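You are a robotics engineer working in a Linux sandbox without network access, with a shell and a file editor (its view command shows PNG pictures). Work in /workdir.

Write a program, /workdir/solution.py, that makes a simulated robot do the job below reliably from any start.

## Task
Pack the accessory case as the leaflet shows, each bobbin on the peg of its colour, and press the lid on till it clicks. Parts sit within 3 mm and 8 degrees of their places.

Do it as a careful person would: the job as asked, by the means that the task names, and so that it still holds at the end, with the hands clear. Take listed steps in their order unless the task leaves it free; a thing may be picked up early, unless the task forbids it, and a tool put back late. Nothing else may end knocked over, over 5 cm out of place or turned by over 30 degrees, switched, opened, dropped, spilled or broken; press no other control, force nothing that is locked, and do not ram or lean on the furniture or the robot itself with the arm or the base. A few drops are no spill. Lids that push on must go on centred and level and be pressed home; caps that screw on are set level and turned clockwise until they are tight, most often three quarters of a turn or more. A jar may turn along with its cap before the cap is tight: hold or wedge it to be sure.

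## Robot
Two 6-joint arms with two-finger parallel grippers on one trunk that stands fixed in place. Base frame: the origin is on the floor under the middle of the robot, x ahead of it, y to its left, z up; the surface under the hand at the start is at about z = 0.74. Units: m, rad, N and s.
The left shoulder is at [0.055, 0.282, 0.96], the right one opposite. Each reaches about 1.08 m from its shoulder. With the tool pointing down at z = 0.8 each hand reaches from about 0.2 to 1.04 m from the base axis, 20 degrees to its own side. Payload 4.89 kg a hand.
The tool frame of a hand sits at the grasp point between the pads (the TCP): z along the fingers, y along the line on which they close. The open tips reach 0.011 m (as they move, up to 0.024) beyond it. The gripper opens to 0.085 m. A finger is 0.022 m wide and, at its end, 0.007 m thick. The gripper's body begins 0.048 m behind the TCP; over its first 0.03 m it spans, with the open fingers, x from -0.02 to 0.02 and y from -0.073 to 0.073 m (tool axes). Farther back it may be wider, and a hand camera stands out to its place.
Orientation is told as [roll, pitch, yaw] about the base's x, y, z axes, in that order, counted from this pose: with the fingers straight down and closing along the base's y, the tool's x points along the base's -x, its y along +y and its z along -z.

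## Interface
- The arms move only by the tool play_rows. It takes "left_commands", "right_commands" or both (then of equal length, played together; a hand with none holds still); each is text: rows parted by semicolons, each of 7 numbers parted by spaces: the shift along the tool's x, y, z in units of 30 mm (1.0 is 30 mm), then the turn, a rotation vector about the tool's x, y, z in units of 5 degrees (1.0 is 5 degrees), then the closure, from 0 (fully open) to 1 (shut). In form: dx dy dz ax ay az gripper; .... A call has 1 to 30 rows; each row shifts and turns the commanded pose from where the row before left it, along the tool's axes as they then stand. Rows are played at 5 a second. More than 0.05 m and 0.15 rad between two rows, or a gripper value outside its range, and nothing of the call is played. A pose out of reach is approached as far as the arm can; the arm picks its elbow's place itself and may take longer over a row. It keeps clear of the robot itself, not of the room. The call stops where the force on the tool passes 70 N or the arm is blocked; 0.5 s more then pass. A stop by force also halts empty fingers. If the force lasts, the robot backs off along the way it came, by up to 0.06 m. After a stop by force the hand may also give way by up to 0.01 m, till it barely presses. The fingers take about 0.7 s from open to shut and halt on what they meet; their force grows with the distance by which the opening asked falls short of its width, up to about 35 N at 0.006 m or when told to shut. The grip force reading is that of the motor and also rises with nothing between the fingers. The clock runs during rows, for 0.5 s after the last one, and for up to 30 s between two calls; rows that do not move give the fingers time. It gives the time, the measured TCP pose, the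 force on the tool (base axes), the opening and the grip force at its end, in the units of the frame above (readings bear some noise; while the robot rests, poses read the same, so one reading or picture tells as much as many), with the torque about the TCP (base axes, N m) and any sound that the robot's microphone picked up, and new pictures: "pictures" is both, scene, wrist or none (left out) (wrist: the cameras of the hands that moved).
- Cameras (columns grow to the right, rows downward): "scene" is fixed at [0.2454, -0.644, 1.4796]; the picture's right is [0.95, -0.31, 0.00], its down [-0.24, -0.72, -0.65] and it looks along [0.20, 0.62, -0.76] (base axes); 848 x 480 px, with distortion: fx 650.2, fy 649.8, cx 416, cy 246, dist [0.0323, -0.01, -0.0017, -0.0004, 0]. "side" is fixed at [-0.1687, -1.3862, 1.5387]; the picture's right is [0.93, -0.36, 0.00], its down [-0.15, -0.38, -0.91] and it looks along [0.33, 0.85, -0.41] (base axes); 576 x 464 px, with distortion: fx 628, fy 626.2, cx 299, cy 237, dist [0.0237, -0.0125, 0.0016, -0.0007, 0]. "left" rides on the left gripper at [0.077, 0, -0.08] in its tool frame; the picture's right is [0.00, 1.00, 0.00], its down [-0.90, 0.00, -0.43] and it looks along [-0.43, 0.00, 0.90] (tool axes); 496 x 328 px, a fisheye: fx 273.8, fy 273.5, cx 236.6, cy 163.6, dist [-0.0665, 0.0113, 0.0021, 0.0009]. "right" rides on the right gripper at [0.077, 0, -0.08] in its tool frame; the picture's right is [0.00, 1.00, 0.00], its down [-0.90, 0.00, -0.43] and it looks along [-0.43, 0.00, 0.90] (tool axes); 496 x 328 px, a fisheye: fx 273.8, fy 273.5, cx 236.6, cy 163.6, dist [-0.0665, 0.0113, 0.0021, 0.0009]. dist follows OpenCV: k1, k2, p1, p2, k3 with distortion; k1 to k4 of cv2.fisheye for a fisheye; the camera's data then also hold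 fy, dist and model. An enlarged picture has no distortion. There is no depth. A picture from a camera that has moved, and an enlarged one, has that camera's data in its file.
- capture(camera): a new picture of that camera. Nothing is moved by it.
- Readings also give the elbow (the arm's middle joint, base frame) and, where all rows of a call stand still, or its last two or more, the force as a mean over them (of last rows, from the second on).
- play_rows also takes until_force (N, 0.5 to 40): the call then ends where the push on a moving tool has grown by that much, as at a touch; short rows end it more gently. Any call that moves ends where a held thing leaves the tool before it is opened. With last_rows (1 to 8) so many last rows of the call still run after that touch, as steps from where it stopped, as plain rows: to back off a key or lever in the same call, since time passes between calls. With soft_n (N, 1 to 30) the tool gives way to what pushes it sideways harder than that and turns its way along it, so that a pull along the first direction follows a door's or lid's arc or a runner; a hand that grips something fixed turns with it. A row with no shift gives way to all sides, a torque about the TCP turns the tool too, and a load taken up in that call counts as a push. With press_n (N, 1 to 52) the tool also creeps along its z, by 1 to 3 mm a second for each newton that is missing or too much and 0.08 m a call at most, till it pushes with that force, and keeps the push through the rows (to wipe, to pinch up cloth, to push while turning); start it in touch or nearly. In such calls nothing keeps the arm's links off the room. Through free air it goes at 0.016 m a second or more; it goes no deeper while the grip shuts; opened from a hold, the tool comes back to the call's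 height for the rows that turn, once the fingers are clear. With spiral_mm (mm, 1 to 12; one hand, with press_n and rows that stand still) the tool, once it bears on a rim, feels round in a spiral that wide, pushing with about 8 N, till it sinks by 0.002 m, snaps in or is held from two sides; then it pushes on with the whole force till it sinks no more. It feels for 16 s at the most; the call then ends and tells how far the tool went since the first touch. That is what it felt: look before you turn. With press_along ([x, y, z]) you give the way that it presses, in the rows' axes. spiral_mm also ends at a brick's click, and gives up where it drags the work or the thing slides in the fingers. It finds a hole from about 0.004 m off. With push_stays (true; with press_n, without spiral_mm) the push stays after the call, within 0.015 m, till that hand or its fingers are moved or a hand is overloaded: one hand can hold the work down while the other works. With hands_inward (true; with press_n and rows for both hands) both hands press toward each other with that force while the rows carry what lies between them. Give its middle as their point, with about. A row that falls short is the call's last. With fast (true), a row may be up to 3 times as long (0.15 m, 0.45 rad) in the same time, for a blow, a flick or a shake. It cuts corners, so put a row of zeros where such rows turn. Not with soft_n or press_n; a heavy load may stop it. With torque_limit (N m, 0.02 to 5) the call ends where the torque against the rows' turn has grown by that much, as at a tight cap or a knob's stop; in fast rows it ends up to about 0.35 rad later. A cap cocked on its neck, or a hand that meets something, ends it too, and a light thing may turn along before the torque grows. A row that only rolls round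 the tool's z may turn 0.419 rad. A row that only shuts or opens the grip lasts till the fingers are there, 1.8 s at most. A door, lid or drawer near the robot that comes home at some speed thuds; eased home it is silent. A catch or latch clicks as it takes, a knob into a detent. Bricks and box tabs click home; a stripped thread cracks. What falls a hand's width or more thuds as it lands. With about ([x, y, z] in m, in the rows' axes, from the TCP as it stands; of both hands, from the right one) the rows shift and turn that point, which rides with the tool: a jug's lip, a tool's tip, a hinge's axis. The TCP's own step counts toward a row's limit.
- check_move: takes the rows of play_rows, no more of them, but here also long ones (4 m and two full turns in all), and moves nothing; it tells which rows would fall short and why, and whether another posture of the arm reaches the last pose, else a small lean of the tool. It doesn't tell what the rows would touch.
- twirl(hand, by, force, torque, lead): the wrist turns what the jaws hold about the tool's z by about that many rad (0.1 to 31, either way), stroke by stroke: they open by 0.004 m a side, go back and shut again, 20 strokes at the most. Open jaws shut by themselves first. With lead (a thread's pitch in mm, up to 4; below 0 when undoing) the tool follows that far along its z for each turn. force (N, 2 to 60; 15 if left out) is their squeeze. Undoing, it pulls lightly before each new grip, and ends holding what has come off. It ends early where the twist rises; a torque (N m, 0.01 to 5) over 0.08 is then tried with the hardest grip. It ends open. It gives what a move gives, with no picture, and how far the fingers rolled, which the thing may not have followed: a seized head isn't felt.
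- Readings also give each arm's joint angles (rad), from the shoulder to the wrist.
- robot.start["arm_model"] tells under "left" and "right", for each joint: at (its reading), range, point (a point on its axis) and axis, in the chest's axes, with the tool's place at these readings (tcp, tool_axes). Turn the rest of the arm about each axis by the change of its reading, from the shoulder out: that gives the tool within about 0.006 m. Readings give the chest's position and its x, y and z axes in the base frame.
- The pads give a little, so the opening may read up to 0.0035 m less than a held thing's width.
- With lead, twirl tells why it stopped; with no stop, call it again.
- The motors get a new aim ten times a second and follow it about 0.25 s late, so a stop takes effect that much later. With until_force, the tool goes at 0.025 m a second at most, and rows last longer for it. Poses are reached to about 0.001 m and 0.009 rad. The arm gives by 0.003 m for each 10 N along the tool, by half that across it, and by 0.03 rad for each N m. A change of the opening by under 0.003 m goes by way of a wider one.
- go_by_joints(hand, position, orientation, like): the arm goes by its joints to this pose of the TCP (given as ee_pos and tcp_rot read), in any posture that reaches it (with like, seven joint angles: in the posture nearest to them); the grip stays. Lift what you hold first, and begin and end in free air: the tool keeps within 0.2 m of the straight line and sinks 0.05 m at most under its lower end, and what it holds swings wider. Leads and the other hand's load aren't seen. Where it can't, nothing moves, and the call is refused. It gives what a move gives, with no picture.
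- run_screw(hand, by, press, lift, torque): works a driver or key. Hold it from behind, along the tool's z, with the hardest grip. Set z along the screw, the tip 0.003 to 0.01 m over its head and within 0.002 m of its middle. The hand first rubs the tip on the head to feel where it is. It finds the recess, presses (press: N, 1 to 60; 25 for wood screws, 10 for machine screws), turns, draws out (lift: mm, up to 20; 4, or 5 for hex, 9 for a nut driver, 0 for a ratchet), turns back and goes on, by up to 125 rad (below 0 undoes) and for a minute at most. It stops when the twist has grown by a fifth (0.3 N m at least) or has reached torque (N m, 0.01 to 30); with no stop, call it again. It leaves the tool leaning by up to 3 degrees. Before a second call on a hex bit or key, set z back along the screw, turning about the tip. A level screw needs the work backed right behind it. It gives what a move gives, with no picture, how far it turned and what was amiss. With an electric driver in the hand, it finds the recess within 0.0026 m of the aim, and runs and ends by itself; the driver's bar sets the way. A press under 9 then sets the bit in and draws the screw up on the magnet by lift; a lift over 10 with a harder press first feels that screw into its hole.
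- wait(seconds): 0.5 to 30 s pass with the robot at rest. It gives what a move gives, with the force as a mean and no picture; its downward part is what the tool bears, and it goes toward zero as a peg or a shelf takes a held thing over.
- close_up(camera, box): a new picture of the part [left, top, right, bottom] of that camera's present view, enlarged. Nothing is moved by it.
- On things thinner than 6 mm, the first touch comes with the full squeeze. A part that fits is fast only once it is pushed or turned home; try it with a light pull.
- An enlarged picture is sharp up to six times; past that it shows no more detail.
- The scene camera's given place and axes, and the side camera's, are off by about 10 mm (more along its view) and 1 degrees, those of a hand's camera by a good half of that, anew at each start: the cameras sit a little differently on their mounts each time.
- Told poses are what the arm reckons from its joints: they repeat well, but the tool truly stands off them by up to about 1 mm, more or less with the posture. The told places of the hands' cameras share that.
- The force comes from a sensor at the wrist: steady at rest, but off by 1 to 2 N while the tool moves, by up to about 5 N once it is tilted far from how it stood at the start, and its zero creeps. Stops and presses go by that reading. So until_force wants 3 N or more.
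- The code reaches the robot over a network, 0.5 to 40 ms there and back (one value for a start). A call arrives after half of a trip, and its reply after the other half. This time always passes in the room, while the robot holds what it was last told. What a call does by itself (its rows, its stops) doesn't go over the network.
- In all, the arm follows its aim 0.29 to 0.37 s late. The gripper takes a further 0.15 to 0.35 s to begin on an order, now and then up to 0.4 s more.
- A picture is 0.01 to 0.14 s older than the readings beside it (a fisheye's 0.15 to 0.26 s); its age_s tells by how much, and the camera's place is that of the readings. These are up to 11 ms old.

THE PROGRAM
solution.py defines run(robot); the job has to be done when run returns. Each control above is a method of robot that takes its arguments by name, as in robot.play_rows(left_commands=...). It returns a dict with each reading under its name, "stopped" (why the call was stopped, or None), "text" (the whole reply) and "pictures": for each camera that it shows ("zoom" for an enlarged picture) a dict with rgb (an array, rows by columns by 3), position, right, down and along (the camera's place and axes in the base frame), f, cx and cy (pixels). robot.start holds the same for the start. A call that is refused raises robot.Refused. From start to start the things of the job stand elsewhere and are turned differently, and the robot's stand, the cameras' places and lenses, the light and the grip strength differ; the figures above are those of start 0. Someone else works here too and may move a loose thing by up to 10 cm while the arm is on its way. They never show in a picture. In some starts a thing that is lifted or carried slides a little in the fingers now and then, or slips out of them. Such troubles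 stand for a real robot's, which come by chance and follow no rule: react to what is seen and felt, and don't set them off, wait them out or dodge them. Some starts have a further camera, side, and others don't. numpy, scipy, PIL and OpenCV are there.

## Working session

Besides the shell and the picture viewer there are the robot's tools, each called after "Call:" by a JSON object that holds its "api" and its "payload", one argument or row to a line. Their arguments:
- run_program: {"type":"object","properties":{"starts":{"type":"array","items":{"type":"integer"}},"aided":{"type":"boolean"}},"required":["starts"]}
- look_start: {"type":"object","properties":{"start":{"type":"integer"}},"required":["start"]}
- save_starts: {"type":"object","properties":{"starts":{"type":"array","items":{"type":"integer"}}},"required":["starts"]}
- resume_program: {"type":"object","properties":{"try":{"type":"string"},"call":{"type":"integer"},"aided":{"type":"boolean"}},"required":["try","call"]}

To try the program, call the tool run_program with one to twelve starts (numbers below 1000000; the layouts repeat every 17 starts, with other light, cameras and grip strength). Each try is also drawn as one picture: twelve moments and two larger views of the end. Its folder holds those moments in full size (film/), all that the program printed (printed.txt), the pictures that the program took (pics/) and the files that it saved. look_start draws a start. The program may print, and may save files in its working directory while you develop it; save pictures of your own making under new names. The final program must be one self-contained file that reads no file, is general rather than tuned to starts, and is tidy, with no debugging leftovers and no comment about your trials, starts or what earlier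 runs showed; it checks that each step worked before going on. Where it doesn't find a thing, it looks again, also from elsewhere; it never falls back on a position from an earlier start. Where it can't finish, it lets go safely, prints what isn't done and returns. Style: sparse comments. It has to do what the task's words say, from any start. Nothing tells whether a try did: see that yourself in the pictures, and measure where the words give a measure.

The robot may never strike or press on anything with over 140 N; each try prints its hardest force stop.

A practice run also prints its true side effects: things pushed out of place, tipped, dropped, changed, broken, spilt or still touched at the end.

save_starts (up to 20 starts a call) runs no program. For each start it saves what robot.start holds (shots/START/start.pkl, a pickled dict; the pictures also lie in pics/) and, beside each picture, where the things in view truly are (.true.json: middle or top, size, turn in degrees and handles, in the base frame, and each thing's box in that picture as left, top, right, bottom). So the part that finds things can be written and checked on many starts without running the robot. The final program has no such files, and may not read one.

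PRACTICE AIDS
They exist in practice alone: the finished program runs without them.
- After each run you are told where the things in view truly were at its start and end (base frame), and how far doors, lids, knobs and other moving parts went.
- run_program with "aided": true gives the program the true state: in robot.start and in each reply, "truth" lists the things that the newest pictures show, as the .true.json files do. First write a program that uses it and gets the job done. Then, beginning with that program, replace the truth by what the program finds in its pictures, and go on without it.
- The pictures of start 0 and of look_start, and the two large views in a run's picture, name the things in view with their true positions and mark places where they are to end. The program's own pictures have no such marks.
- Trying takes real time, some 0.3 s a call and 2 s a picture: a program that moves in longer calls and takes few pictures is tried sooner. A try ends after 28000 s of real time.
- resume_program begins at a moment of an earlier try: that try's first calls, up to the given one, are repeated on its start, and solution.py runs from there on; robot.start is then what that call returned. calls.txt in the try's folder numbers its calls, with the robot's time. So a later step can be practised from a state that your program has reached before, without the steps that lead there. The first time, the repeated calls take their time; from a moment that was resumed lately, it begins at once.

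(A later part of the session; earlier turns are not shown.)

```bash
cd /workdir && cat src/e_arm.py src/f_plan.py
```

```text
# ---------------------------------------------------------------- an arm and its camera

DOWN = pose(turn=np.diag([-1.0, 1.0, -1.0]))
MOUNT = pose((0.077, 0, -0.08), np.array([(0, 1, 0), (-0.9026, 0, -0.4305), (-0.4305, 0, 0.9026)]).T)
SURFACE = 0.74
OPEN, SQUEEZE, STAND_OFF = 85, 9, 0.07


def line(A, B, pace=0.04, wind=0.0):
    """Poses from A to B, a row apart and slower at both ends; wind adds to the tool's roll."""
    shift, tilt = (B - A)[:3, 3], rotvec(swing(A[:3, 2], B[:3, 2]))
    roll = rotvec(inv(pose(turn=tilt) @ A) @ B)[2] + wind
    need = max(norm(shift) / pace, (norm(tilt) + abs(roll)) / 0.14)
    count = int(np.ceil(need)) + 2 if need > 1e-6 else 0
    steps = np.array([min(i + 1, count - i, 3) for i in range(count)])
    return [nudged(A, np.r_[shift, tilt] * t) @ spin(Z, roll * t) for t in steps.cumsum() / steps.sum()]


def backed(tool, by=STAND_OFF):
    return tool @ pose(-Z * by)


def hand_eye(shots, hand_view, width, frame, others):
    """The camera's mount and the case's pose, from (view of the case, tool pose) and a view of the fingers."""
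    sightings = []

    def note(fit, tool, turn_error):
        if fit.score < 0.4:
            raise Setback('the camera could not be calibrated')
        errors = inv(fit.information + np.eye(6)) + np.diag(np.repeat((3e-4, turn_error), 3) ** 2)
        sightings.append((tool, inv(fit.views[0].camera) @ fit.T, inv(np.linalg.cholesky(errors))))

    def misfit(guess):
        mount, case = nudged(MOUNT, guess[:6]), nudged(HERE, guess[6:])
        terms = [weight @ difference(tool @ mount @ seen, HERE if tool is HERE else case)
                 for tool, seen, weight in sightings]
        return np.concatenate([*terms, guess[:6] / np.repeat((0.01, 0.015), 3), rotvec(frame @ case)[:2] / 0.002])

    for view, tool in shots:
        note(find_case(view, others), tool, 2e-3)
    guess = least_squares(misfit, np.zeros(12), x_scale=1e-3).x
    view = View(hand_view.picture, nudged(MOUNT, guess[:6]), hand_view.balance)
    fits = [Fit([view], pads(width), T, (4, 3, 2, 1, 1, 0.5), most=400, prior=belief(T, (0.003, 0.003, 0.01), 0.02))
            for T in (raised(HERE, dz * MM) for dz in range(-25, 26, 5))]
    note(max(fits, key=lambda fit: fit.score), HERE, 4e-3)
    guess = least_squares(misfit, guess, x_scale=1e-3).x
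    return nudged(MOUNT, guess[:6]), nudged(HERE, guess[6:])


class Arm:
    """Moves one hand and takes its pictures. Its frame is the room's pose in the robot's base frame."""

    def __init__(self, robot, side, room):
        self.robot, self.side, self.room = robot, side, room
        self.sign = 1 if side == 'left' else -1
        self.lens = robot.start['pictures'][side]
        self.shoulder = np.add(robot.start['chest position'], robot.start['arm_model'][side]['point'][0])
        self.frame = pose((0.55, 0, SURFACE - TABLE * MM))
        self.mount, self.balance, self.is_calibrated = MOUNT, np.ones(3), False
        self.opening, self.load, self.reply = OPEN, None, robot.start
        self.failures, self.heard = [], ''
        self.aim = self.tool = self.reading()

    def reading(self):
        turn = Rotation.from_euler('xyz', self.reply[f'{self.side}_tcp_rot']).as_matrix()
        return inv(self.frame) @ pose(self.reply[f'{self.side}_ee_pos'], turn) @ DOWN

    @property
    def width(self):
        return self.reply[f'{self.side}_width'] / MM

    @property
    def is_holding(self):
        return self.load is not None and self.width > self.opening + 3

    @property
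    def held_width(self):
        return round(self.opening + SQUEEZE)

    def set_frame(self, frame):
        change = inv(frame) @ self.frame
        self.frame, self.aim, self.tool = frame, change @ self.aim, change @ self.tool

    def posture(self, tools):
        """For each tool pose: how strained the arm is (1 at its limits), the roll and the wrist."""
        T = self.frame @ tools
        y, z = T[:, :3, 1], T[:, :3, 2]
        hub = T[:, :3, 3] - 0.242 * z - self.shoulder
        offset, out = -0.134 * self.sign, norm(hub[:, :2], axis=1)
        heading = np.arctan2(hub[:, 1], hub[:, 0]) - np.arcsin(offset / np.maximum(out, 0.135))
        across = np.c_[-np.sin(heading), np.cos(heading), 0 * heading]
        link = unit(np.cross(z, across))
        wrist = hub - 0.1 * link - offset * across
        span = norm(wrist, axis=1)
        roll = np.arctan2((y * link).sum(1), (y * np.cross(link, z)).sum(1))
        strain = np.max([(span - 0.7) / 0.1, (0.3 - span) / 0.1, (0.3 - out) / 0.1,
                         (np.abs(roll) - 2.6) / 0.35, (np.abs((z * across).sum(1)) - 0.8) / 0.13], axis=0)
        joints = np.stack([hub, hub - 0.1 * link, wrist], 1) + self.shoulder
        return np.maximum(strain, 0), roll, carry(inv(self.frame), joints)

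    def effort(self, tools):
        """A cost for holding each pose; infinite if out of reach or if the wrist lacks room."""
        strain, _, joints = self.posture(tools)
        return np.where((strain < 1) & (self.room.room_under(joints, 55) > 0.07), 0.6 * strain ** 2, np.inf)

    def shunned(self, tools):
        """A cost for being like a pose that has failed."""
        costs = np.zeros(len(tools))
        for tool, cost in self.failures:
            alike = ((norm(tools[:, :3, 3] - tool[:3, 3], axis=1) < 0.02)
                     & (norm(tools[:, :3, :3] - tool[:3, :3], axis=(1, 2)) < 0.5))
            costs[alike] += cost
        return costs

    def is_free(self, tools):
        """Whether the hand and its load pass well over everything."""
        points = np.vstack(hand_points(round(self.width), 0))
        if self.load:
            part, held = self.load
            points = np.vstack([points, carry(held, thinned(part.body.skin, 6 * MM))])
        return self.room.room_under(spread(tools, points), 15) > 12 * MM

    def routes(self, start, goal):
        """Clear paths that rise, cross over and sink, the lowest and shortest first."""
        for detour, rise in itertools.product((False, True), (0, 0.015, 0.03, 0.05, 0.08, 0.12, 0.17, 0.23, 0.3)):
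            top = max(start[2, 3], goal[2, 3]) + rise
            up, over = raised(start, top - start[2, 3]), raised(goal, top - goal[2, 3])
            corner = pose(Z * top) @ DOWN if detour else up
            for wind in (0, 2 * np.pi, -2 * np.pi):
                crossing = [up, *line(up, corner), *line(corner, over, wind=wind)]
                path = [*line(start, up), *crossing[1:], *line(over, goal)] or [goal]
                tools = np.array(path)
                strain, roll, _ = self.posture(tools)
                if np.abs(np.diff(roll)).max(initial=0) > 1 or not np.isfinite(self.effort(tools[2:])).all():
                    continue
                between = [B for A, C in itertools.pairwise(crossing) for B in (line(A, C) or [C])]
                if self.is_free(np.array([up, *between])).all():
                    yield path

    def rows(self, path):
        steps = [inv(A) @ B for A, B in itertools.pairwise([self.aim, *path])]
        rows = [(*step[:3, 3] / 0.03, *rotvec(step) / (5 * DEG), 1 - self.opening / OPEN) for step in steps]
        return {f'{self.side}_commands': ';'.join(' '.join(f'{v:.5f}' for v in row) for row in rows)}

    def can_follow(self, path):
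        sample = [path[i] for i in np.linspace(0, len(path) - 1, min(len(path), 30)).round().astype(int)]
        try:
            return 'every row is in reach' in self.robot.check_move(**self.rows(sample))['text']
        except self.robot.Refused:
            return False

    def take(self, reply):
        before = self.reading()
        self.reply = reply
        self.heard += ''.join(text for text in reply['text'].splitlines() if text.startswith('heard'))
        self.tool = nudged(self.tool, difference(self.reading(), before))

    def play(self, path, still=0, **options):
        """Leads the tool through the poses; tells why it stopped short, or None."""
        path = [*path, *[path[-1] if path else self.aim] * still]
        for first in range(0, len(path), 30):
            part = path[first:first + 30]
            self.take(self.robot.play_rows(**self.rows(part), **options))
            self.aim, why = part[-1], self.reply['stopped']
            miss = difference(self.tool, self.aim)
            if not why and (norm(miss[:3]) > 0.015 or norm(miss[3:]) > 0.08):
                why = 'the arm fell short'
            if why or 'press_n' in options:
                self.aim = self.tool
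            if why:
                return why
        return None

    def move(self, path, still=3):
        why = self.play(path, still)
        if why:
            raise Setback(why)

    def route(self, goal, then=()):
        """A path to the goal from whose end the arm can go on through the further poses, or None."""
        paths = itertools.islice(self.routes(self.aim, goal), 4)
        return next((path for path in paths if self.can_follow([*path, *then])), None)

    def travel(self, goal, then=(), still=3):
        path = self.route(goal, then)
        if not path:
            raise Setback('there is no clear way')
        self.move(path, still)

    def feel(self, goal, pace, force=5):
        """Goes straight to the goal, or until the hand meets something."""
        count = int(np.ceil(norm((goal - self.aim)[:3, 3]) / pace))
        step = difference(goal, self.aim)
        return self.play([nudged(self.aim, step * (k + 1) / count) for k in range(count)], until_force=force)

    def grip(self, opening):
        self.opening = float(np.clip(opening, 0, OPEN))
        self.play([], still=3)

    def press(self, force, rows, **options):
        """Pushes down with the force, then eases off."""
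        down = (self.aim[:3, :3].T @ -Z).tolist()
        if not self.play([], rows, press_n=force, press_along=down, **options):
            self.play([], 3 + force // 8, press_n=2, press_along=down)

    def let_go(self, opening):
        self.load = None
        self.grip(opening)
        self.move(line(self.aim, backed(self.aim), 0.02))

    def park(self):
        goal = inv(self.frame) @ pose((0.46, 0.53 * self.sign, SURFACE + 0.33)) @ DOWN
        if norm((goal - self.aim)[:3, 3]) > 0.03:
            self.travel(goal, still=0)

    def picture(self, box):
        picture = self.robot.close_up(camera=self.side, box=[int(v) for v in box])['pictures']['zoom']
        axes = Rotation.from_matrix(np.stack([picture[key] for key in ('right', 'down', 'along')], 1))
        self.aim = self.tool = inv(self.frame) @ pose(picture['position'], axes.as_matrix()) @ inv(MOUNT)
        hand = [(shape(round(self.width)), self.tool) for shape in (fingers, palm)]
        return View(picture, self.tool @ self.mount, self.balance, hand + self.room.leaflet)

    def zoom(self, point, radius):
        """An enlarged picture of the ball round a point."""
        lens = self.lens
        ray = carry(inv(self.tool @ self.mount), point)
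        off = angle(unit(ray), Z)
        bent = off * np.polyval([*lens['dist'][::-1], 1], off ** 2)
        size = np.array(lens['rgb'].shape[1::-1])
        middle = np.clip((lens['cx'], lens['cy']) + lens['f'] * bent * unit(ray[:2]), 20, size - 20)
        half = np.clip(lens['f'] * radius / norm(ray), 30, 190)
        return self.picture([*np.maximum(middle - half, 0), *np.minimum(middle + half, size)])

    def viewpoints(self, point, distance, earlier=(), yaws=range(0, 360, 15), leans=(14, 0, -16)):
        """Tool poses from which the camera sees the point, and their costs.

        Poses close by are cheap, those that see it as the earlier views did are dear.
        """
        ahead = self.mount[:3, 3] + distance * spin(Y, -14 * DEG)[:3, 2]
        tools = np.array([pose(point, Z * yaw * DEG) @ DOWN @ spin(Y, lean * DEG) @ pose(-ahead)
                          for yaw in yaws for lean in leans])
        eyes = (tools @ self.mount)[:, :3, 3]
        sights = unit(eyes - point)
        costs = self.effort(tools) + 2 * (1 - sights[:, 2]) + np.where(self.is_free(tools), 0, np.inf)
        costs += [0.3 * norm(difference(tool, self.aim)[3:]) for tool in tools]
        for view in earlier:
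            costs += 3 * np.exp(-(norm(sights - unit(view.eye - point), axis=1) / 0.45) ** 2)
        for shape, place in self.room.leaflet:
            costs += 3 * shape.hides(carry(inv(place), eyes), carry(inv(place), point))
        return tools, costs

    def look(self, point, radius, distance, **choice):
        tools, costs = self.viewpoints(point, distance, **choice)
        for k in np.argsort(costs)[:6]:
            if np.isfinite(costs[k]):
                with contextlib.suppress(Setback):
                    self.opening = OPEN if self.load is None else self.opening
                    self.travel(tools[k])
                    return self.zoom(point, radius)
        raise Setback('there is no place to look from')

    def calibrate(self):
        """Finds how the camera truly sits and where the case is; gives the views of the case."""
        known = self.room.case
        shots = [(self.look(known[:3, 3], 0.14, 0.37, yaws=yaw + np.array([0, 15, -15]), leans=(0, -10)),
                  self.tool) for yaw in (0, 75, -75)]
        self.mount, case = hand_eye(shots, self.picture((80, 130, 400, 328)), round(self.width), self.frame,
                                    self.room.blockers())
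        self.set_frame(self.frame @ case @ inv(known))
        views = [View(view.picture, known @ inv(case) @ tool @ self.mount, self.balance) for view, tool in shots]
        self.balance, self.is_calibrated = white_balance(views[0], known), True
        return [View(view.picture, view.camera, self.balance) for view in views]
# ---------------------------------------------------------------- choosing how to hold and carry

SPARE, RELEASE = 14, 7
HOVER, LEAST_ROOM, MOST_DROP = 0.032, 0.7 * MM, 3 * MM
Move = namedtuple('Move', 'arm lying grasp width stage')


def tightness(room, tools, width, placing):
    """A cost for how little room the hand has in each pose; infinite where it doesn't fit."""
    tips, body = hand_points(width, RELEASE if placing else SPARE)
    costs = np.full(len(tools), np.inf)
    for rows in np.array_split(np.arange(len(tools)), len(tools) // 1000 + 1):
        points = spread(tools[rows], tips)
        lack = LEAST_ROOM - room.room_under(points, 1)
        fits = lack < (MOST_DROP if placing else 0)
        rows, points, lack = rows[fits], points[fits], lack[fits]
        drop = np.maximum(lack, 0)
        near, wide = (room.room_under(points, margin) + drop for margin in (3, 8))
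        above = room.room_under(spread(tools[rows], body), 10)
        cost = (200 * drop + (0.1 if placing else 0.6) * ramp(lack, -2 * MM, 0) + 0.8 * ramp(near, 0, -3 * MM)
                + 0.25 * ramp(wide, 0, -3 * MM) + 0.4 * ramp(above, 12 * MM, 4 * MM))
        costs[rows] = np.where(above > 4 * MM, cost, np.inf)
    return costs


def pose_costs(room, arms, tools, widths, placing):
    """For each arm and tool pose, how poor that pose is for picking or for placing."""
    tilt = np.arccos(np.clip(-tools[:, 2, 2], -1, 1))
    costs = np.full((len(arms), len(tools)), np.inf)
    rows = np.flatnonzero(tilt < 68 * DEG)
    for cost, arm in zip(costs, arms):
        cost[rows] = arm.effort(tools[rows]) + arm.effort(backed(tools[rows])) + arm.shunned(tools[rows])
    for width in np.unique(widths):
        rows = np.isfinite(costs).any(0) & (widths == width)
        costs[:, rows] += tightness(room, tools[rows], int(width), placing)
    if placing:
        eyes = (tools @ MOUNT)[:, :3, 3] - tools[:, :3, 3]
        costs += 0.15 * (unit(tools[:, :2, 3]) * eyes[:, :2]).sum(1) / 0.077 + 0.15
    return costs + (1.5 if placing else 0.6) * tilt ** 2


def grasp_costs(room, arms, part, T, placing):
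    """Costs by arm, grasp and twin of the part's pose."""
    grasps, widths, _ = part.grasps
    tools = part.twins(T)[None] @ grasps[:, None]
    costs = pose_costs(room, arms, tools.reshape(-1, 4, 4), widths.repeat(tools.shape[1]), placing)
    return costs.reshape(len(arms), *tools.shape[:2])


def stages(room, part):
    """Poses in which the part can be put down on the board to be taken anew."""
    found = []
    for spot, up in itertools.product(room.free_spots(), part.rests):
        for turn in np.arange(1 if part.is_round and abs(up[2]) > 0.99 else 8) * 45 * DEG:
            T = pose((*spot, 0), Z * turn) @ swing(up, Z)
            T = raised(T, BOARD * MM - carry(T, part.body.corners)[:, 2].min())
            if (room.room_under(carry(T, part.body.skin), 4) > -MM
                    and all(np.greater(part.apart(T, other), (0.01, 0.1)).any() for other in found)):
                found.append(T)
    return found


def approach_is_free(room, tool, width, placing):
    tools = np.array([backed(tool, by) for by in np.arange(0, STAND_OFF, 0.006)])
    return np.isfinite(tightness(room, tools, width, placing)).all()


def moves(room, arms, part, penalties):
    """Next moves for the part, the best first: to its seat, or to a stage on the way there."""
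    grasps, widths, poor = part.grasps
    picks = grasp_costs(room, arms, part, part.at, False) + np.array(penalties)[:, None, None]
    seats = grasp_costs(room, arms, part, room.case @ part.seat, True).min(2) + poor
    targets, totals = [None], [picks + seats[..., None]]
    if totals[0].min() > 3.5:
        targets += stages(room, part)
        tables = [grasp_costs(room, arms, part, T, False).min(2) for T in targets[1:]]
        direct = [(table + seats).min() + 2 for table in tables]
        for table, onward in zip(tables, direct):
            onward = min(onward, *((table + other + poor).min() + 2 + rest for other, rest in zip(tables, direct)))
            totals.append(picks + (table + poor + onward)[..., None])
    totals, twins = np.array(totals), part.twins(part.at)
    for index in np.argsort(totals, axis=None)[:300]:
        target, arm, grasp, twin = np.unravel_index(index, totals.shape)
        tool = twins[twin] @ grasps[grasp]
        if (np.isfinite(totals.flat[index]) and np.isfinite(arms[arm].shunned(tool[None])[0])
                and approach_is_free(room, tool, int(widths[grasp]), False)):
            yield Move(arms[arm], twins[twin], grasps[grasp], int(widths[grasp]), targets[target])


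def placings(room, arm, target):
    """Tool poses that bring the arm's load to the target, with their costs, the best first."""
    (part, held), width = arm.load, arm.held_width
    tools = part.twins(target) @ inv(held)
    costs = pose_costs(room, [arm], tools, np.full(len(tools), width), True)[0]
    costs += [0.05 * norm(difference(tool, arm.aim)[3:]) for tool in tools]
    return [(costs[k], tools[k]) for k in np.argsort(costs)
            if np.isfinite(costs[k]) and approach_is_free(room, tools[k], width, True)]
```

```bash
cd /workdir && cat src/g_job.py; cat dev/log.py; cat dev/tr.sh
```

```text
# ---------------------------------------------------------------- the job

TILES = [(-150, -110), (70, -110), (70, 100), (70, 310), (-150, 310), (-150, 100), (-70, -290)]
OUTER_TILES = [(-150, -450), (70, -450), (150, -250), (150, 0), (150, 250), (70, 500), (-150, 500)]
SLANTED = (-16, -24)
ATTEMPTS = 10


class Failure(Exception):
    """The job cannot go on."""


class Job:
    def __init__(self, robot):
        self.room = Room()
        self.arms = [Arm(robot, side, self.room) for side in ('left', 'right')]
        self.arm, self.parts, self.lid = self.arms[0], [], case_lid()
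        self.origin, self.is_shut = None, False

    def use(self, arm):
        if arm is not self.arm:
            self.arm.park()
            self.arm = arm
        if not arm.is_calibrated:
            arm.calibrate()
        return arm

    def look(self, point, radius, distance, **choice):
        self.room.refresh()
        arm = self.arm if self.arm.load else min(
            self.arms, key=lambda arm: arm.viewpoints(point, distance, **choice)[1].min() + 1.5 * (arm is not self.arm))
        return self.use(arm).look(point, radius, distance, **choice)

    def look_at_tile(self, tile, **choice):
        return self.look(np.array([*tile, BOARD]) * MM, 0.15, 0.33, **choice)

    def locate_case(self):
        arm = self.arm
        for x, y in ((0, 0), (0, 0.2), (0, -0.2), (0.15, 0), (-0.15, 0)):
            with contextlib.suppress(Setback):
                fit = find_case(arm.look(np.array([x, y, 0]), 0.3, 0.42, yaws=[0], leans=[-10]))
                if fit.score > FAIR:
                    arm.set_frame(arm.frame @ nudged(fit.T, np.r_[0, 0, 0, rotvec(swing(fit.T[:3, 2], Z))]))
                    return arm.calibrate()
        raise Failure('the case was not found')

    def locate_leaflet(self):
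        for y in (0, 0.15, -0.15):
            with contextlib.suppress(Setback):
                view = self.arm.look(np.array([0.2, y, 0.03]), 0.3, 0.45, yaws=[0, 20, -20], leans=[-25])
                place = find_leaflet([view])
                if place is not None:
                    return place
        raise Failure('the leaflet was not found')

    def survey(self):
        room, (first, second) = self.room, self.arms
        second.park()
        self.parts = packing_list(ring_colours(self.locate_case()))
        second.set_frame(first.frame)
        room.leaflet = [(LEAFLET, self.locate_leaflet())]
        room.draw(room.fixtures, *room.leaflet[0], 5 * MM)
        room.draw(room.fixtures, STAND, inv(first.frame))
        room.things = [self.lid, *self.parts]
        views, doubtful = [self.look_at_tile(tile) for tile in TILES], []
        for part in sorted(room.things, key=lambda part: (part.colour == 'white', -part.body.radius)):
            found = sight(views, part, room)
            part.at = found.T if found.merit > FAINT else None
            if found.merit < 0.58:
                doubtful.append(part)
        for part in doubtful:
            self.locate(part)

    def track_case(self, view, hiding=()):
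        """Notes where the case has slid to; gives the pose in which the view shows it, or None."""
        case = sight_case(view, self.room, [*self.room.blockers(), *hiding])
        if case is not None:
            self.room.move_case(case)
        return case

    def find_case_again(self):
        for yaws in ((0, 15, -15), (60, -60)):
            fit = find_case(self.look(self.room.case[:3, 3], 0.24, 0.4, yaws=yaws))
            if fit.score > FAINT and abs(fit.T[2, 3]) < 5 * MM:
                return self.room.move_case(fit.T)
        raise Setback('the case is not seen')

    def registered(self, view):
        """A view of the case, moved so that it agrees with the room."""
        case = self.track_case(view)
        return view if case is None else view.moved(self.room.case @ inv(case))

    def examine(self, part, views=()):
        """Measures the part from close by and from several sides; tells whether it is there."""
        views, part.is_sharp = list(views), False
        for _ in range(3):
            in_case = self.room.is_over_case(part.at)
            radius = 0.07 if in_case else part.shape.radius + 0.025
            view = self.look(part.at[:3, 3], radius, 0.2, earlier=views, leans=SLANTED)
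            views.append(self.registered(view) if in_case else view)
            found = sight(views, part, self.room, places=2)
            if found.merit > FAINT:
                if norm((found.T - part.at)[:3, 3]) > 0.025:
                    views = views[-1:]
                part.at = found.T
            if len(views) > 1 and not FAINT < found.merit < 0.58:
                break
        part.is_sharp = len(views) > 1 and found.merit > FAIR
        return part.is_sharp

    def locate(self, part, views=()):
        """Finds the part where it was, or else round there, or else anywhere on the table."""
        if part.at is not None and self.examine(part, views):
            return
        near = [] if part.at is None else [tuple(part.at[:2, 3] / MM)]
        tiles = near + sorted(TILES, key=lambda tile: sum(norm(np.subtract(tile, n)) for n in near)) + OUTER_TILES
        for choice, tile in itertools.product(({}, dict(leans=SLANTED, yaws=(75, -75, 120, -120))), tiles):
            part.at = None
            with contextlib.suppress(Setback):
                found = sight([self.look_at_tile(tile, **choice)], part, self.room)
                part.at = found.T
                if found.merit > FAINT and self.examine(part):
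                    return
        part.at = None
        raise Failure(f'the {part.name} was not found')

    def is_seated(self, part, T):
        shift, turn = part.apart(T, self.room.case @ part.seat)
        return shift < 2.2 * MM and turn < 4.5 * DEG

    def approach(self, part):
        """Brings a hand in front of the best grasp that it can get to."""
        self.room.refresh(without=part)
        options = moves(self.room, self.arms, part, [1.0 * (arm is not self.arm) for arm in self.arms])
        for move in itertools.islice(options, 12):
            self.room.refresh()
            arm, tool = self.use(move.arm), move.lying @ move.grasp
            try:
                arm.opening = min(move.width + SPARE, OPEN)
                arm.travel(backed(tool), then=line(backed(tool), tool))
                return move
            except Setback:
                arm.failures.append((tool, np.inf))
                self.room.refresh(without=part)
        raise Setback(f'the {part.name} is out of reach')

    def pick(self, part):
        move = self.approach(part)
        arm = move.arm
        view = arm.zoom(part.at[:3, 3], part.shape.radius + 0.015)
        fit = Fit([view], part.shape, move.lying, (2.5, 2, 1, 1, 0.5), self.room.screens(part),
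                  belief(move.lying, (2 * MM, 2 * MM, 0.5 * MM), (0.01, 0.01, 0.03)))
        if fit.score < FAIR or norm((fit.T - move.lying)[:3, 3]) > 3 * MM:
            arm.failures.append((move.lying @ move.grasp, 0.3))
            raise Setback(f'the {part.name} has moved')
        lying = part.nearest(fit.T, move.lying)
        tool = lying @ move.grasp
        arm.move(line(arm.aim, backed(tool)), still=0)
        why = arm.feel(backed(tool, 0.016), 5 * MM) or arm.feel(tool, 2 * MM)
        if why and norm((arm.tool - tool)[:3, 3]) > 2 * MM:
            arm.failures.append((tool, 1))
            raise Setback('the fingers met something')
        arm.grip(move.width - SQUEEZE)
        if not -4.5 < arm.width - move.width < 2.5:
            arm.failures.append((tool, 0.5))
            arm.grip(move.width + SPARE)
            raise Setback(f'the {part.name} is not in the fingers as meant')
        arm.load, self.origin, part.at = (part, inv(arm.aim) @ lying), lying, None
        return move

    def align(self, stage, tool):
        """Looks at the load and the case; gives the tool pose that sets the load down."""
        arm = self.arm
        part, held = arm.load
        view = arm.zoom((arm.tool @ held)[:3, 3], part.shape.radius + 0.012)
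        fit = sight_held(view.moved(inv(arm.tool)), part, held)
        if not arm.is_holding or fit.score < FAINT:
            raise Setback(f'the {part.name} is not seen in the fingers')
        arm.load, target = (part, fit.T), stage
        if stage is None:
            view = arm.zoom((self.room.case @ part.seat)[:3, 3] * (1, 1, 0), 0.08)
            case = self.track_case(view, [(part.shape, arm.tool @ fit.T)])
            if case is None:
                self.find_case_again()
                raise Setback('the case has moved')
            target = case @ part.seat
        return part.nearest(target, tool @ fit.T) @ inv(fit.T)

    def hover(self, stage):
        """Carries the load to just over its seat or a stage; gives the tool pose that sets it down."""
        arm, part = self.arm, self.arm.load[0]
        for _ in range(3):
            self.room.refresh()
            options = placings(self.room, arm, self.room.case @ part.seat if stage is None else stage)
            planned = next((tool for _, tool in options[:6] if arm.route(raised(tool, HOVER), [tool])), None)
            if planned is None:
                raise Setback(f'the {part.name} cannot be set down as it is held')
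            arm.travel(raised(planned, HOVER))
            tool = self.align(stage, planned)
            if is_near(tool, planned, 5 * MM, 6 * DEG):
                break
        for _ in range(3):
            above = raised(tool, max((arm.aim - tool)[2, 3], part.entry + 4 * MM))
            arm.move(line(arm.aim, above) + line(above, raised(tool, part.entry + 4 * MM), 0.012))
            planned, tool = tool, self.align(stage, tool)
            if is_near(tool, planned, 1.5 * MM, 2 * DEG):
                return tool
        raise Setback(f'the {part.name} keeps sliding')

    def lower(self, stage):
        """Sets the load down, working it in where it catches on a rim or a peg."""
        arm, part = self.arm, self.arm.load[0]
        tool = self.hover(stage)
        self.room.refresh()
        room = self.room.room_under(carry(tool, hand_points(arm.held_width, RELEASE)[0]), 1)
        depth = np.clip(room - LEAST_ROOM, -MOST_DROP, 1.5 * MM)
        arm.move(line(arm.aim, raised(tool, part.entry + 3 * MM)), still=0)
        arm.feel(raised(tool, -depth), 1.2 * MM, 4)

        def height():
            if not arm.is_holding:
                raise Setback(f'the {part.name} slipped out')
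            return (arm.tool - tool)[2, 3] + min(depth, 0)

        if stage is None and height() > 1.5 * MM:
            arm.press(10, 5)
        if stage is None and height() > 2.5 * MM:
            arm.press(8, 3, spiral_mm=3)
        if height() > (2.5 if stage is None else 5) * MM:
            raise Setback(f'the {part.name} does not go down')

    def place(self, stage):
        arm, part = self.arm, self.arm.load[0]
        for tries_left in (2, 1, 0):
            try:
                self.lower(stage)
                if part is self.lid and stage is None:
                    self.press_lid()
                break
            except Setback:
                arm.grip(arm.opening)
                if not (arm.is_holding and tries_left):
                    raise
                arm.move(line(arm.aim, raised(arm.aim, 0.02), 0.01), still=0)
        part.at = arm.tool @ arm.load[1]
        arm.let_go(arm.held_width + RELEASE)

    def press_lid(self):
        arm = self.arm
        for force in (28, 36, 45):
            arm.heard = ''
            arm.press(force, 10)
            if 'snap' in arm.heard or 'click' in arm.heard:
                self.is_shut = True
                return
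        raise Setback('the lid does not click')

    def recover(self):
        """Frees the hand after a setback, setting down what it still holds."""
        arm = self.arm
        arm.grip(arm.opening)
        self.room.refresh()
        if arm.is_holding:
            spots = [(placings(self.room, arm, T), T) for T in stages(self.room, arm.load[0])]
            spots = sorted((spot for spot in spots if spot[0]), key=lambda spot: spot[0][0][0])
            for stage in [*(T for _, T in spots[:2]), self.origin]:
                with contextlib.suppress(Setback):
                    if arm.is_holding:
                        return self.place(stage)
        if arm.load:
            part, held = arm.load
            if arm.is_holding:
                arm.feel(raised(arm.aim, TABLE * MM - arm.aim[2, 3]), 3 * MM)
            part.at = self.room.rested(part, arm.tool @ held)
            arm.let_go(arm.held_width + RELEASE)
        elif not arm.is_free(arm.aim[None])[0]:
            arm.move(line(arm.aim, backed(arm.aim), 0.02))

    def pack(self, part):
        views = []
        for _ in range(ATTEMPTS):
            try:
                self.locate(part, views)
                views = []
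                if part is not self.lid and self.is_seated(part, part.at):
                    return
                stage = self.pick(part).stage
                self.place(stage)
                if stage is None and part is not self.lid:
                    views = [self.registered(self.arm.zoom(part.at[:3, 3], 0.06))]
            except Setback:
                views = []
                with contextlib.suppress(Setback):
                    self.recover()
            if self.is_shut:
                return
        raise Failure(f'the {part.name} could not be put in its place')

    def strays(self):
        """The parts that two views of the whole case don't show in their seats."""
        views = []
        for _ in range(2):
            views.append(self.registered(self.look(self.room.case[:3, 3], 0.125, 0.27, earlier=views, leans=(-10, -16))))
        sightings = [settle(views, part, part.at, self.room) for part in self.parts]
        return [part for part, found in zip(self.parts, sightings)
                if found.merit < FAIR or not self.is_seated(part, found.T)]

    def do(self):
        self.survey()
        for part in self.parts:
            self.pack(part)
        for part in self.strays():
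            self.pack(part)
        self.pack(self.lid)

    def undone(self):
        names = [part.name for part in self.parts if part.at is None or not self.is_seated(part, part.at)]
        return (names if self.parts else ['all parts']) + [self.lid.name] * (not self.is_shut)


def run(robot):
    job = Job(robot)
    try:
        job.do()
    except (Failure, Setback) as reason:
        print(f'Not in place: {", ".join(job.undone())} ({reason})')
    with contextlib.suppress(Setback):
        job.room.refresh()
        job.arm.park()
# ---- development logging
import pickle, time, traceback, sys
LOG, TRACE, JOB, DEPTH, BRIEF = [], [], [], [0], []
np.set_printoptions(suppress=True, precision=1, linewidth=200)
_picture = Arm.picture


def say(*a):
    t = max(arm.reply['t'] for arm in JOB[0].arms) if JOB else 0
    TRACE.append('%6.1f %s%s' % (t, '  ' * DEPTH[0], ' '.join(str(x) for x in a)))


def pp(T):
    return 'None' if T is None else '%s z%s' % (T[:3, 3] * 1e3, (T[:3, 2] * 100).round().astype(int))


def dd(A, B):
    d = difference(A, B)
    return '%smm %sdeg' % (d[:3] * 1e3, d[3:] / DEG)


def _logged_picture(self, box):
    view = _picture(self, box)
    f, names = sys._getframe(1), []
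    while f and len(names) < 14:
        names.append(f.f_code.co_name)
        f = f.f_back
    LOG.append(dict(side=self.side, by=[n for n in names if n != 'wrapped'], png=cv2.imencode('.png', view.rgb)[1], f=view.f, centre=view.centre,
                    camera=view.camera, tool=self.tool, width=self.width, case=self.frame, tray=self.room.case, mount=self.mount,
                    balance=self.balance, t=self.reply['t'], leaflet=[T for _, T in self.room.leaflet],
                    things={p.name: p.at for p in self.room.things}, part=getattr(JOB[0], 'current', None), fits=[],
                    load=self.load and (self.load[0].name, self.load[1])))
    say('pic', len(LOG) - 1, self.side)
    return view


Arm.picture = _logged_picture


def wrap(owner, name, before=None, after=None):
    inner = owner[name] if isinstance(owner, dict) else getattr(owner, name)

    def wrapped(*a, **k):
        if before:
            say(name, before(*a, **k))
            DEPTH[0] += 1
        try:
            r = inner(*a, **k)
        except Exception as e:
            if not getattr(e, 'told', 0):
                e.told = 1
                say('!!', name, repr(e))
                if name not in ('travel',):
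                    BRIEF.append('%s:%s' % (getattr(JOB[0], 'current', '')[-8:], str(e)[-40:]))
            raise
        finally:
            DEPTH[0] -= bool(before)
        if after:
            text = after(r, *a, **k)
            if text:
                say('->', name, text)
        return r
    if isinstance(owner, dict):
        owner[name] = wrapped
    else:
        setattr(owner, name, wrapped)


def mark(name, T):
    if T is not None and LOG:
        LOG[-1]['fits'].append((name, T))
    return ''


def _pack(job, part):
    job.current = part.name
    return part.name


def _play(r, arm, path, still=0, **o):
    if r or o:
        return '%s | %s | at %s F%s w%.1f | %s' % (o, r, arm.tool[:3, 3] * 1e3, np.array(arm.reply[arm.side + '_ft_force']), arm.width,
                                                 [l for l in arm.reply['text'].splitlines() if not l.startswith(('left_', 'right_', 't:', 'chest'))] if r or 'press_n' in o else '')


G = globals()
wrap(Job, '__init__', after=lambda r, job, robot: JOB.append(job))
wrap(Job, 'pack', _pack)
wrap(Job, 'locate', lambda job, part, *a: part.name)
wrap(Job, 'lower')
wrap(Job, 'press_lid')
wrap(Job, 'strays', lambda job: '', lambda r, job: str([p.name for p in r]))
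wrap(Job, 'recover', lambda job: '')
wrap(Job, 'pick', lambda job, part: pp(part.at))
wrap(Job, 'approach', after=lambda m, job, part: '%s w%d %s tool %s' % (m.arm.side, m.width, 'seat' if m.stage is None else 'STAGE ' + pp(m.stage), pp(m.lying @ m.grasp)))
wrap(Job, 'place', lambda job, stage: pp(stage))
wrap(Job, 'align', after=lambda r, job, target, tool: dd(r, tool) + ' goal ' + pp(r))
wrap(Job, 'is_seated', after=lambda r, job, part, T: '%s %s %s' % (r, part.name, dd(part.nearest(T, job.room.case @ part.seat), job.room.case @ part.seat)))
wrap(Arm, 'calibrate', lambda arm: arm.side, lambda r, arm: 'case %s mount %s' % (pp(arm.frame), dd(arm.mount, MOUNT)))
wrap(Arm, 'travel')
wrap(Arm, 'play', after=_play)
wrap(Arm, 'grip', after=lambda r, arm, o: 'asked %.1f width %.1f force %.1f' % (o, arm.width, arm.reply[arm.side + '_grip_force']))
wrap(G, 'sight', after=lambda r, views, part, room, **k: '%s n%d merit %.2f %s' % (part.name, len(views), r.merit, pp(r.T)) + mark(part.name, r.T))
wrap(G, 'sight_held', after=lambda r, view, part, held: 'score %.2f %s' % (r.score, dd(r.T, held)) + mark(part.name, JOB[0].arm.tool @ r.T))
wrap(G, 'sight_case', after=lambda r, view, room, others: ('UNSEEN' if r is None else dd(r, HERE)) + mark('case', r))
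_fit = Fit.__init__


def _logged_fit(self, views, shape, T, *a, **k):
    _fit(self, views, shape, T, *a, **k)
    who = sys._getframe(1).f_code.co_name
    if who in ('pick', 'is_seated'):
        say(who, 'fit score %.2f' % self.score, dd(self.T, T), mark(JOB[0].current, self.T))


Fit.__init__ = _logged_fit
_run = run


def run(robot):
    t0 = time.process_time()
    try:
        _run(robot)
    except Exception:
        say(traceback.format_exc())
        print(traceback.format_exc()[-500:])
    job = JOB[0]
    print('t %.0f cpu %.0f' % (max(a.reply['t'] for a in job.arms), time.process_time() - t0), '; '.join(BRIEF)[:400])
    open('trace.txt', 'w').write('\n'.join(TRACE) + '\n')
    pickle.dump(dict(log=LOG, arms={a.side: (a.frame, a.mount, a.balance) for a in job.arms},
                     leaflet=[T for _, T in job.room.leaflet], seats={p.name: p.seat for p in job.parts},
                     things={p.name: p.at for p in job.room.things}), open('log.pkl', 'wb'))
#!/bin/bash
# usage: tr.sh run from to
awk -v a=${2:-0} -v b=${3:-99999} '$1+0>=a && $1+0<=b' runs/$1/trace.txt | grep -v ' pic ' | sed -E "s/ +/ /g; s/\[ /[/g; s/ \]/]/g; s/stopped in row [0-9]+ \((left|right) hand\): //g; s/the force on the tool changed by as much as was asked; the commanded pose now lies on the row's line, as far along as the tool got/TOUCH/g; s/\| \[.*TOUCH.*//; s/'press_along': \[[^]]*\],? ?//; s/\"(left|right) joints allow[^\"]*\",? ?//g; s/-> //" | grep -v "play {'until_force': 5} | None" | cut -c1-${4:-200}
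```

```bash
cd /workdir && cat dev/t_plan.py dev/t_why.py dev/load.py dev/viz.py build.py; ls runs; ls /tmp/found_*; ls shots | tr '\n' ' '
```

```text
__name__='x'
exec(open('/workdir/dev/t_sight.py').read())
__name__='__main__'
class R: pass
def one(r):
    room,views,T=setup(r);D=load(r);case=D['arms']['left'][0]
    rob=R();rob.start=pickle.load(open(f'shots/{startof(r)%17}/start.pkl','rb'))
    arms=[Arm(rob,s,room) for s in('left','right')]
    for a in arms: a.set_frame(case)
    room.draw(room.fixtures,*room.leaflet[0],5*MM);room.draw(room.fixtures,STAND,inv(case))
    f=f'/tmp/found_{startof(r)}.pkl'
    try: F=pickle.load(open(f,'rb'))
    except Exception:
        F={}
        for p in sorted(room.things,key=lambda part:(part.colour=='white',-part.body.radius)): F[p.name]=p.at=sight(views,p,room).T
        pickle.dump(F,open(f,'wb'))
    for p in room.things: p.at=F[p.name]
    out=r+' case %s'%(case[:3,3]*1e3).round()
    for p in room.things[1:]+room.things[:1]:
        t=time.time();room.refresh(without=p)
        m=next(moves(room,arms,p,[0,1]),None)
        if m is None: out+='\n  %s NONE'%p.name
        else:
            tool=m.lying@m.grasp;m.arm.load=(p,inv(m.grasp));m.arm.opening=m.width-9;pl=[t for _,t in placings(room,m.arm,p.seat if m.stage is None else m.stage)];m.arm.load=None
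            tl=lambda A:angle(A[:3,2],-Z)/DEG
            rm=lambda A,sp:room.room_under(carry(A,hand_points(m.width,sp)[0]),1)*1e3
            out+='\n  %-17s %s w%d tilt %.0f room %.1f tipdepth %.1f %s | %s %.1fs'%(p.name,m.arm.side,m.width,tl(tool),rm(tool,SPARE),fingertip(m.width)-inv(m.grasp)[2,3]*1e3,'seat' if m.stage is None else 'STAGE',' tilt %.0f room %.1f n%d'%(tl(pl[0]),rm(pl[0],RELEASE),len(pl)) if pl else 'NOPLACE',time.time()-t)
        p.at=p.seat;p.is_sharp=True
    return out
import multiprocessing as mp
cv2.setNumThreads(1)
for txt in mp.Pool(2).imap(one,[r for r in RUNS if '005' not in r and(len(sys.argv)<2 or str(startof(r)) in sys.argv[1:])]): print(txt)
__name__='x'
exec(open('/workdir/dev/t_sight.py').read())
class R: pass
for arg in sys.argv[1:]:
    st,name=arg.split(':');r=[r for r in RUNS if str(startof(r))==st][0]
    room,views,T=setup(r);D=load(r);case=D['arms']['left'][0]
    rob=R();rob.start=pickle.load(open(f'shots/{startof(r)%17}/start.pkl','rb'))
    arms=[Arm(rob,s,room) for s in('left','right')]
    for a in arms: a.set_frame(case)
    room.draw(room.fixtures,*room.leaflet[0],5*MM);room.draw(room.fixtures,STAND,inv(case))
    F=pickle.load(open(f'/tmp/found_{st}.pkl','rb'))
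    for p in room.things: p.at=F[p.name]
    for p in room.things[1:]:
        if name in p.name: break
        p.at=p.seat;p.is_sharp=True
    room.refresh(without=p)
    print(arg,'at',p.at[:3,3]*1e3,'base',(case@p.at)[:3,3]*1e3,'up',p.at[2,:3],'x',p.at[:3,0],'z',p.at[:3,2])
    g,w,poor=p.grasps
    picks=grasp_costs(room,arms,p,p.at,False);seats=grasp_costs(room,arms,p,p.seat,True).min(2)+poor
    for k,a in enumerate(arms):
        for ww in np.unique(w):
            m=w==ww;tot=(picks[k].min(1)+seats[k])[m];i=np.flatnonzero(m)[tot.argmin()]
            print('  ',a.side,ww,'pick %.2f (%d) seat %.2f (%d) both %.2f = %.2f + %.2f'%(picks[k][m].min(),np.isfinite(picks[k][m].min(1)).sum(),seats[k][m].min(),np.isfinite(seats[k][m]).sum(),tot.min(),picks[k][i].min(),seats[k][i]))
    S=stages(room,p);print('   spots',[s*1e3 for s in room.free_spots()],len(S))
import sys,glob,json,time,pickle
for f in sorted(glob.glob('/workdir/src/*.py'))+['/workdir/dev/viz.py']: exec(compile(open(f).read(),f,'exec'))
np.set_printoptions(suppress=True,precision=3,linewidth=170)
def load(run):
    d=glob.glob(f'/workdir/runs/{run:03d}_*')[0] if isinstance(run,int) else run
    return pickle.load(open(d+'/log.pkl','rb'))
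def toview(e,block=True):
    pic=dict(rgb=cv2.imdecode(e['png'],1),f=e['f'],cx=e['centre'][0],cy=e['centre'][1])
    w=round(e['width'])
    return View(pic,e['camera'],e['balance'],[(fingers(w),e['tool']),(palm(w),e['tool']),*[(LEAFLET,T) for T in e['leaflet']]] if block else [])
def truth(start):
    out={}
    for f in glob.glob(f'/workdir/shots/{start%17}/pics/*.true.json'):
        for t in json.load(open(f))['things']:
            n=t['name']
            if 'bobbin' in n: n='bobbin %.2f'%t['centre'][1]
            out[n]=t
    return out
def startof(r): return int(r.split('start')[-1])
import pickle,inspect
from PIL import Image,ImageDraw
def overlay(view,items,scale=1,label=''):
    im=cv2.resize(view.rgb,None,fx=scale,fy=scale,interpolation=cv2.INTER_CUBIC).copy()
    for k,(shape,T) in enumerate(items):
        e,o=visible_edges(view,shape,T,[],1500)
        if len(e)==0: continue
        for p,oo in zip(view.project(carry(T,e[:,:3])),o):
            cv2.circle(im,tuple(int(v) for v in ((p+.5)*scale-.5)*16),16,(0,255,0) if oo else (0,255,255),-1,cv2.LINE_AA,4)
    if label: cv2.putText(im,label,(3,14),0,.5,(255,0,255),1,cv2.LINE_AA)
    return im
def sheet(ims,out,cols):
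    h=max(i.shape[0] for i in ims);w=max(i.shape[1] for i in ims);rows=(len(ims)+cols-1)//cols
    M=np.zeros((h*rows,w*cols,3),'u1')
    for j,im in enumerate(ims): M[j//cols*h:j//cols*h+im.shape[0],j%cols*w:j%cols*w+im.shape[1]]=im
    Image.fromarray(M).save(out)
import sys,glob
src='\n\n'.join(open(f).read().rstrip('\n')+'\n' for f in sorted(glob.glob('/workdir/src/*.py')))
for extra in sys.argv[1:]:
    src+='\n\n'+open(f'/workdir/dev/{extra}.py').read()
open('/workdir/solution.py','w').write(src)
print(len(src.splitlines()),'lines')
002_start8
003_start13
004_start2
005_start0
006_start17
006_start18
006_start19
006_start20
006_start21
006_start22
007_start17
007_start19
007_start20
007_start23
007_start24
007_start25
007_start26
007_start27
007_start28
007_start29
007_start32
007_start33
008_start18
008_start24
009_start18
/tmp/found_17.pkl
/tmp/found_18.pkl
/tmp/found_19.pkl
/tmp/found_20.pkl
/tmp/found_21.pkl
/tmp/found_22.pkl
/tmp/found_23.pkl
/tmp/found_24.pkl
/tmp/found_25.pkl
/tmp/found_26.pkl
/tmp/found_27.pkl
/tmp/found_28.pkl
/tmp/found_29.pkl
/tmp/found_32.pkl
/tmp/found_33.pkl
0 1 10 11 12 13 14 15 16 2 3 4 5 6 7 8 9 
```

View /workdir/start0/pics/000_scene.png

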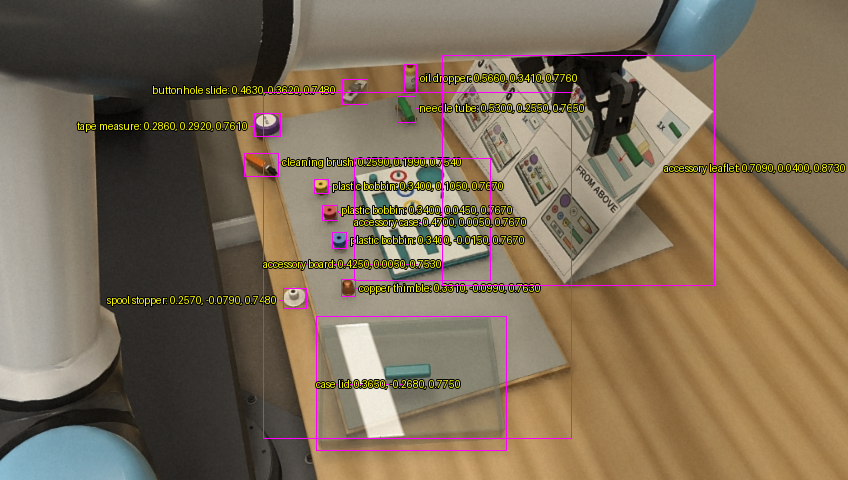

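```bash
cd /workdir && export OMP_NUM_THREADS=1 && timeout 500 python dev/t_why.py 19:slide 32:brush 17:brush 19:thimble 33:thimble; sed -n 1,40p dev/t_sight.py
```

```text
19:slide at [-211.627   54.417  -20.33 ] base [409.535 110.727 745.499] up [ 0.004 -0.     1.   ] x [0.086 0.996 0.004] z [-0.001 -0.004  1.   ]
   left 17 pick inf (0) seat inf (0) both inf = inf + inf
   left 19 pick inf (0) seat 0.56 (110) both inf = inf + inf
   left 66 pick inf (0) seat inf (0) both inf = inf + inf
   right 17 pick inf (0) seat inf (0) both inf = inf + inf
   right 19 pick inf (0) seat 0.56 (106) both inf = inf + inf
   right 66 pick inf (0) seat inf (0) both inf = inf + inf
   spots [array([-92., 207.]), array([ -5., 181.]), array([-136.,  -85.])] 48
32:brush at [118.02  -15.859 -22.361] base [788.426 -11.467 745.659] up [-0.004  1.    -0.004] x [-0.149 -0.989 -0.004] z [-0.989  0.149 -0.004]
   left 12 pick inf (0) seat 0.57 (128) both inf = inf + inf
   left 15 pick inf (0) seat inf (0) both inf = inf + inf
   left 76 pick inf (0) seat 1.48 (28) both inf = inf + inf
   right 12 pick inf (0) seat 0.57 (134) both inf = inf + inf
   right 15 pick inf (0) seat inf (0) both inf = inf + inf
   right 76 pick inf (0) seat 1.66 (28) both inf = inf + inf
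   spots [array([-18., 190.]), array([-134., -119.]), array([-79., 257.])] 48
17:brush at [-210.596  193.633  -14.598] base [259.084 197.714 754.235] up [0.153 0.229 0.961] x [ 0.488 -0.859  0.153] z [-0.275  0.015  0.961]
   left 12 pick inf (0) seat 0.57 (136) both inf = inf + inf
   left 15 pick inf (0) seat inf (0) both inf = inf + inf
   left 76 pick 0.60 (12) seat 1.48 (28) both inf = inf + inf
   right 12 pick inf (0) seat 0.57 (136) both inf = inf + inf
   right 15 pick inf (0) seat inf (0) both inf = inf + inf
   right 76 pick 0.24 (16) seat 1.48 (28) both inf = inf + inf
   spots [array([-92., 207.]), array([ -5., 181.]), array([  42., -174.])] 48
19:thimble at [152.465   6.449 -20.083] base [773.557  62.229 745.548] up [ 0.976 -0.169 -0.137] x [-0.121  0.181  0.976] z [-0.987  0.079 -0.137]
   left 17 pick 0.26 (16) seat 1.39 (150) both inf = inf + inf
   right 17 pick 0.31 (16) seat 1.39 (150) both inf = inf + inf
   spots [array([-92., 207.]), array([ -5., 181.]), array([-136.,  -85.])] 30
33:thimble at [ 25.736 355.661 -19.914] base [645.225 260.789 748.447] up [ 0.988 -0.003 -0.152] x [-0.023 -0.151  0.988] z [-0.133 -0.979 -0.152]
   left 17 pick 0.01 (148) seat 1.39 (150) both inf = inf + inf
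   right 17 pick 0.11 (64) seat 1.39 (150) both inf = inf + inf
   spots [array([-92., 207.]), array([ -5., 181.]), array([-132., -128.])] 30
exec(open('/workdir/dev/load.py').read())
RUNS=sorted(glob.glob('runs/007_*'))+['runs/005_start0','runs/006_start18','runs/006_start21','runs/006_start22']
def setup(r):
    D=load(r);L=D['log'];case,mount,bal=D['arms']['left']
    room=Room();room.leaflet=[(LEAFLET,D['leaflet'][0])]
    parts=packing_list(dict(yellow=12,blue=48,red=84));room.things=[case_lid(),*parts]
    views=[toview(e) for e in L if 'look_at_tile' in e['by']]
    if '005' in r:
        views=[View(v.picture,raised(v.camera,0),v.balance,v.blockers) for v in views]
    tr=truth(startof(r));c=np.array(tr['accessory case']['centre'])+[0,0,.001]
    T={}
    for p in room.things:
        if 'bobbin' in p.name: t=dict(centre=c+np.array([-130,dict(yellow=100,red=40,blue=-20)[p.colour],-1])*MM,tilt=0,yaw=0)
        else: t=tr[p.name]
        T[p.name]=(np.array(t['centre'])-c,t['tilt'],t['yaw'])
    return room,views,T
def jdg(p,at,T):
    if at is None: return 999,999,999
    c=carry(at,p.body.middle);tilt=angle(at[:3,2],Z)/DEG
    if len(p.flips)>1 and p.flips[1][2,2]<0: tilt=min(tilt,180-tilt)
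    dy=0 if p.is_round else (np.arctan2(at[1,0],at[0,0])/DEG-T[2]+90)%180-90
    return norm(c-T[0])*1e3,tilt-T[1],dy
def one(r):
    room,views,T=setup(r);out=[];ims=[];t=time.time();ms=[]
    for p in sorted(room.things,key=lambda part:(part.colour=='white',-part.body.radius)):
        s=sight(views,p,room)
        d,dt,dy=jdg(p,s.T,T[p.name]);ms.append('%.2f'%s.merit)
        if s.merit>FAIR: p.at=s.T
        if s.merit<.55 or d>3.5 or abs(dt)>8 or abs(dy)>5:
            out.append('   %s merit %.2f d %.1f tilt %.0f (true %d) yaw %.0f'%(p.name,s.merit,d,dt,T[p.name][1],dy))
            pt=T[p.name][0]+Z*(.02 if 'lid' in p.name.split() else 0);v=min(views,key=lambda v:np.abs(v.project(pt)-v.size/2).max())
            im=np.pad(overlay(v,[(p.shape,s.T)] if s.T is not None else [],2),((200,200),(200,200),(0,0)));x,y=(v.project(pt)*2+200).astype(int)
            im=im[y-110:y+110,x-110:x+110].copy();cv2.putText(im,f'{startof(r)} {p.name}',(2,12),0,.45,(255,0,255),1);ims.append(im)
    return r+' %.1fs '%(time.time()-t)+' '.join(ms)+''.join('\n'+o for o in out),ims
if __name__=='__main__':
    import multiprocessing as mp
    cv2.setNumThreads(1)
    runs=[r for r in RUNS if '005' not in r and(len(sys.argv)<2 or str(startof(r)) in sys.argv[1:])];ims=[]
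    for txt,im in mp.Pool(2).imap(one,runs): print(txt);ims+=im
    if ims: sheet(ims[:48],'view/a.png',8)
```

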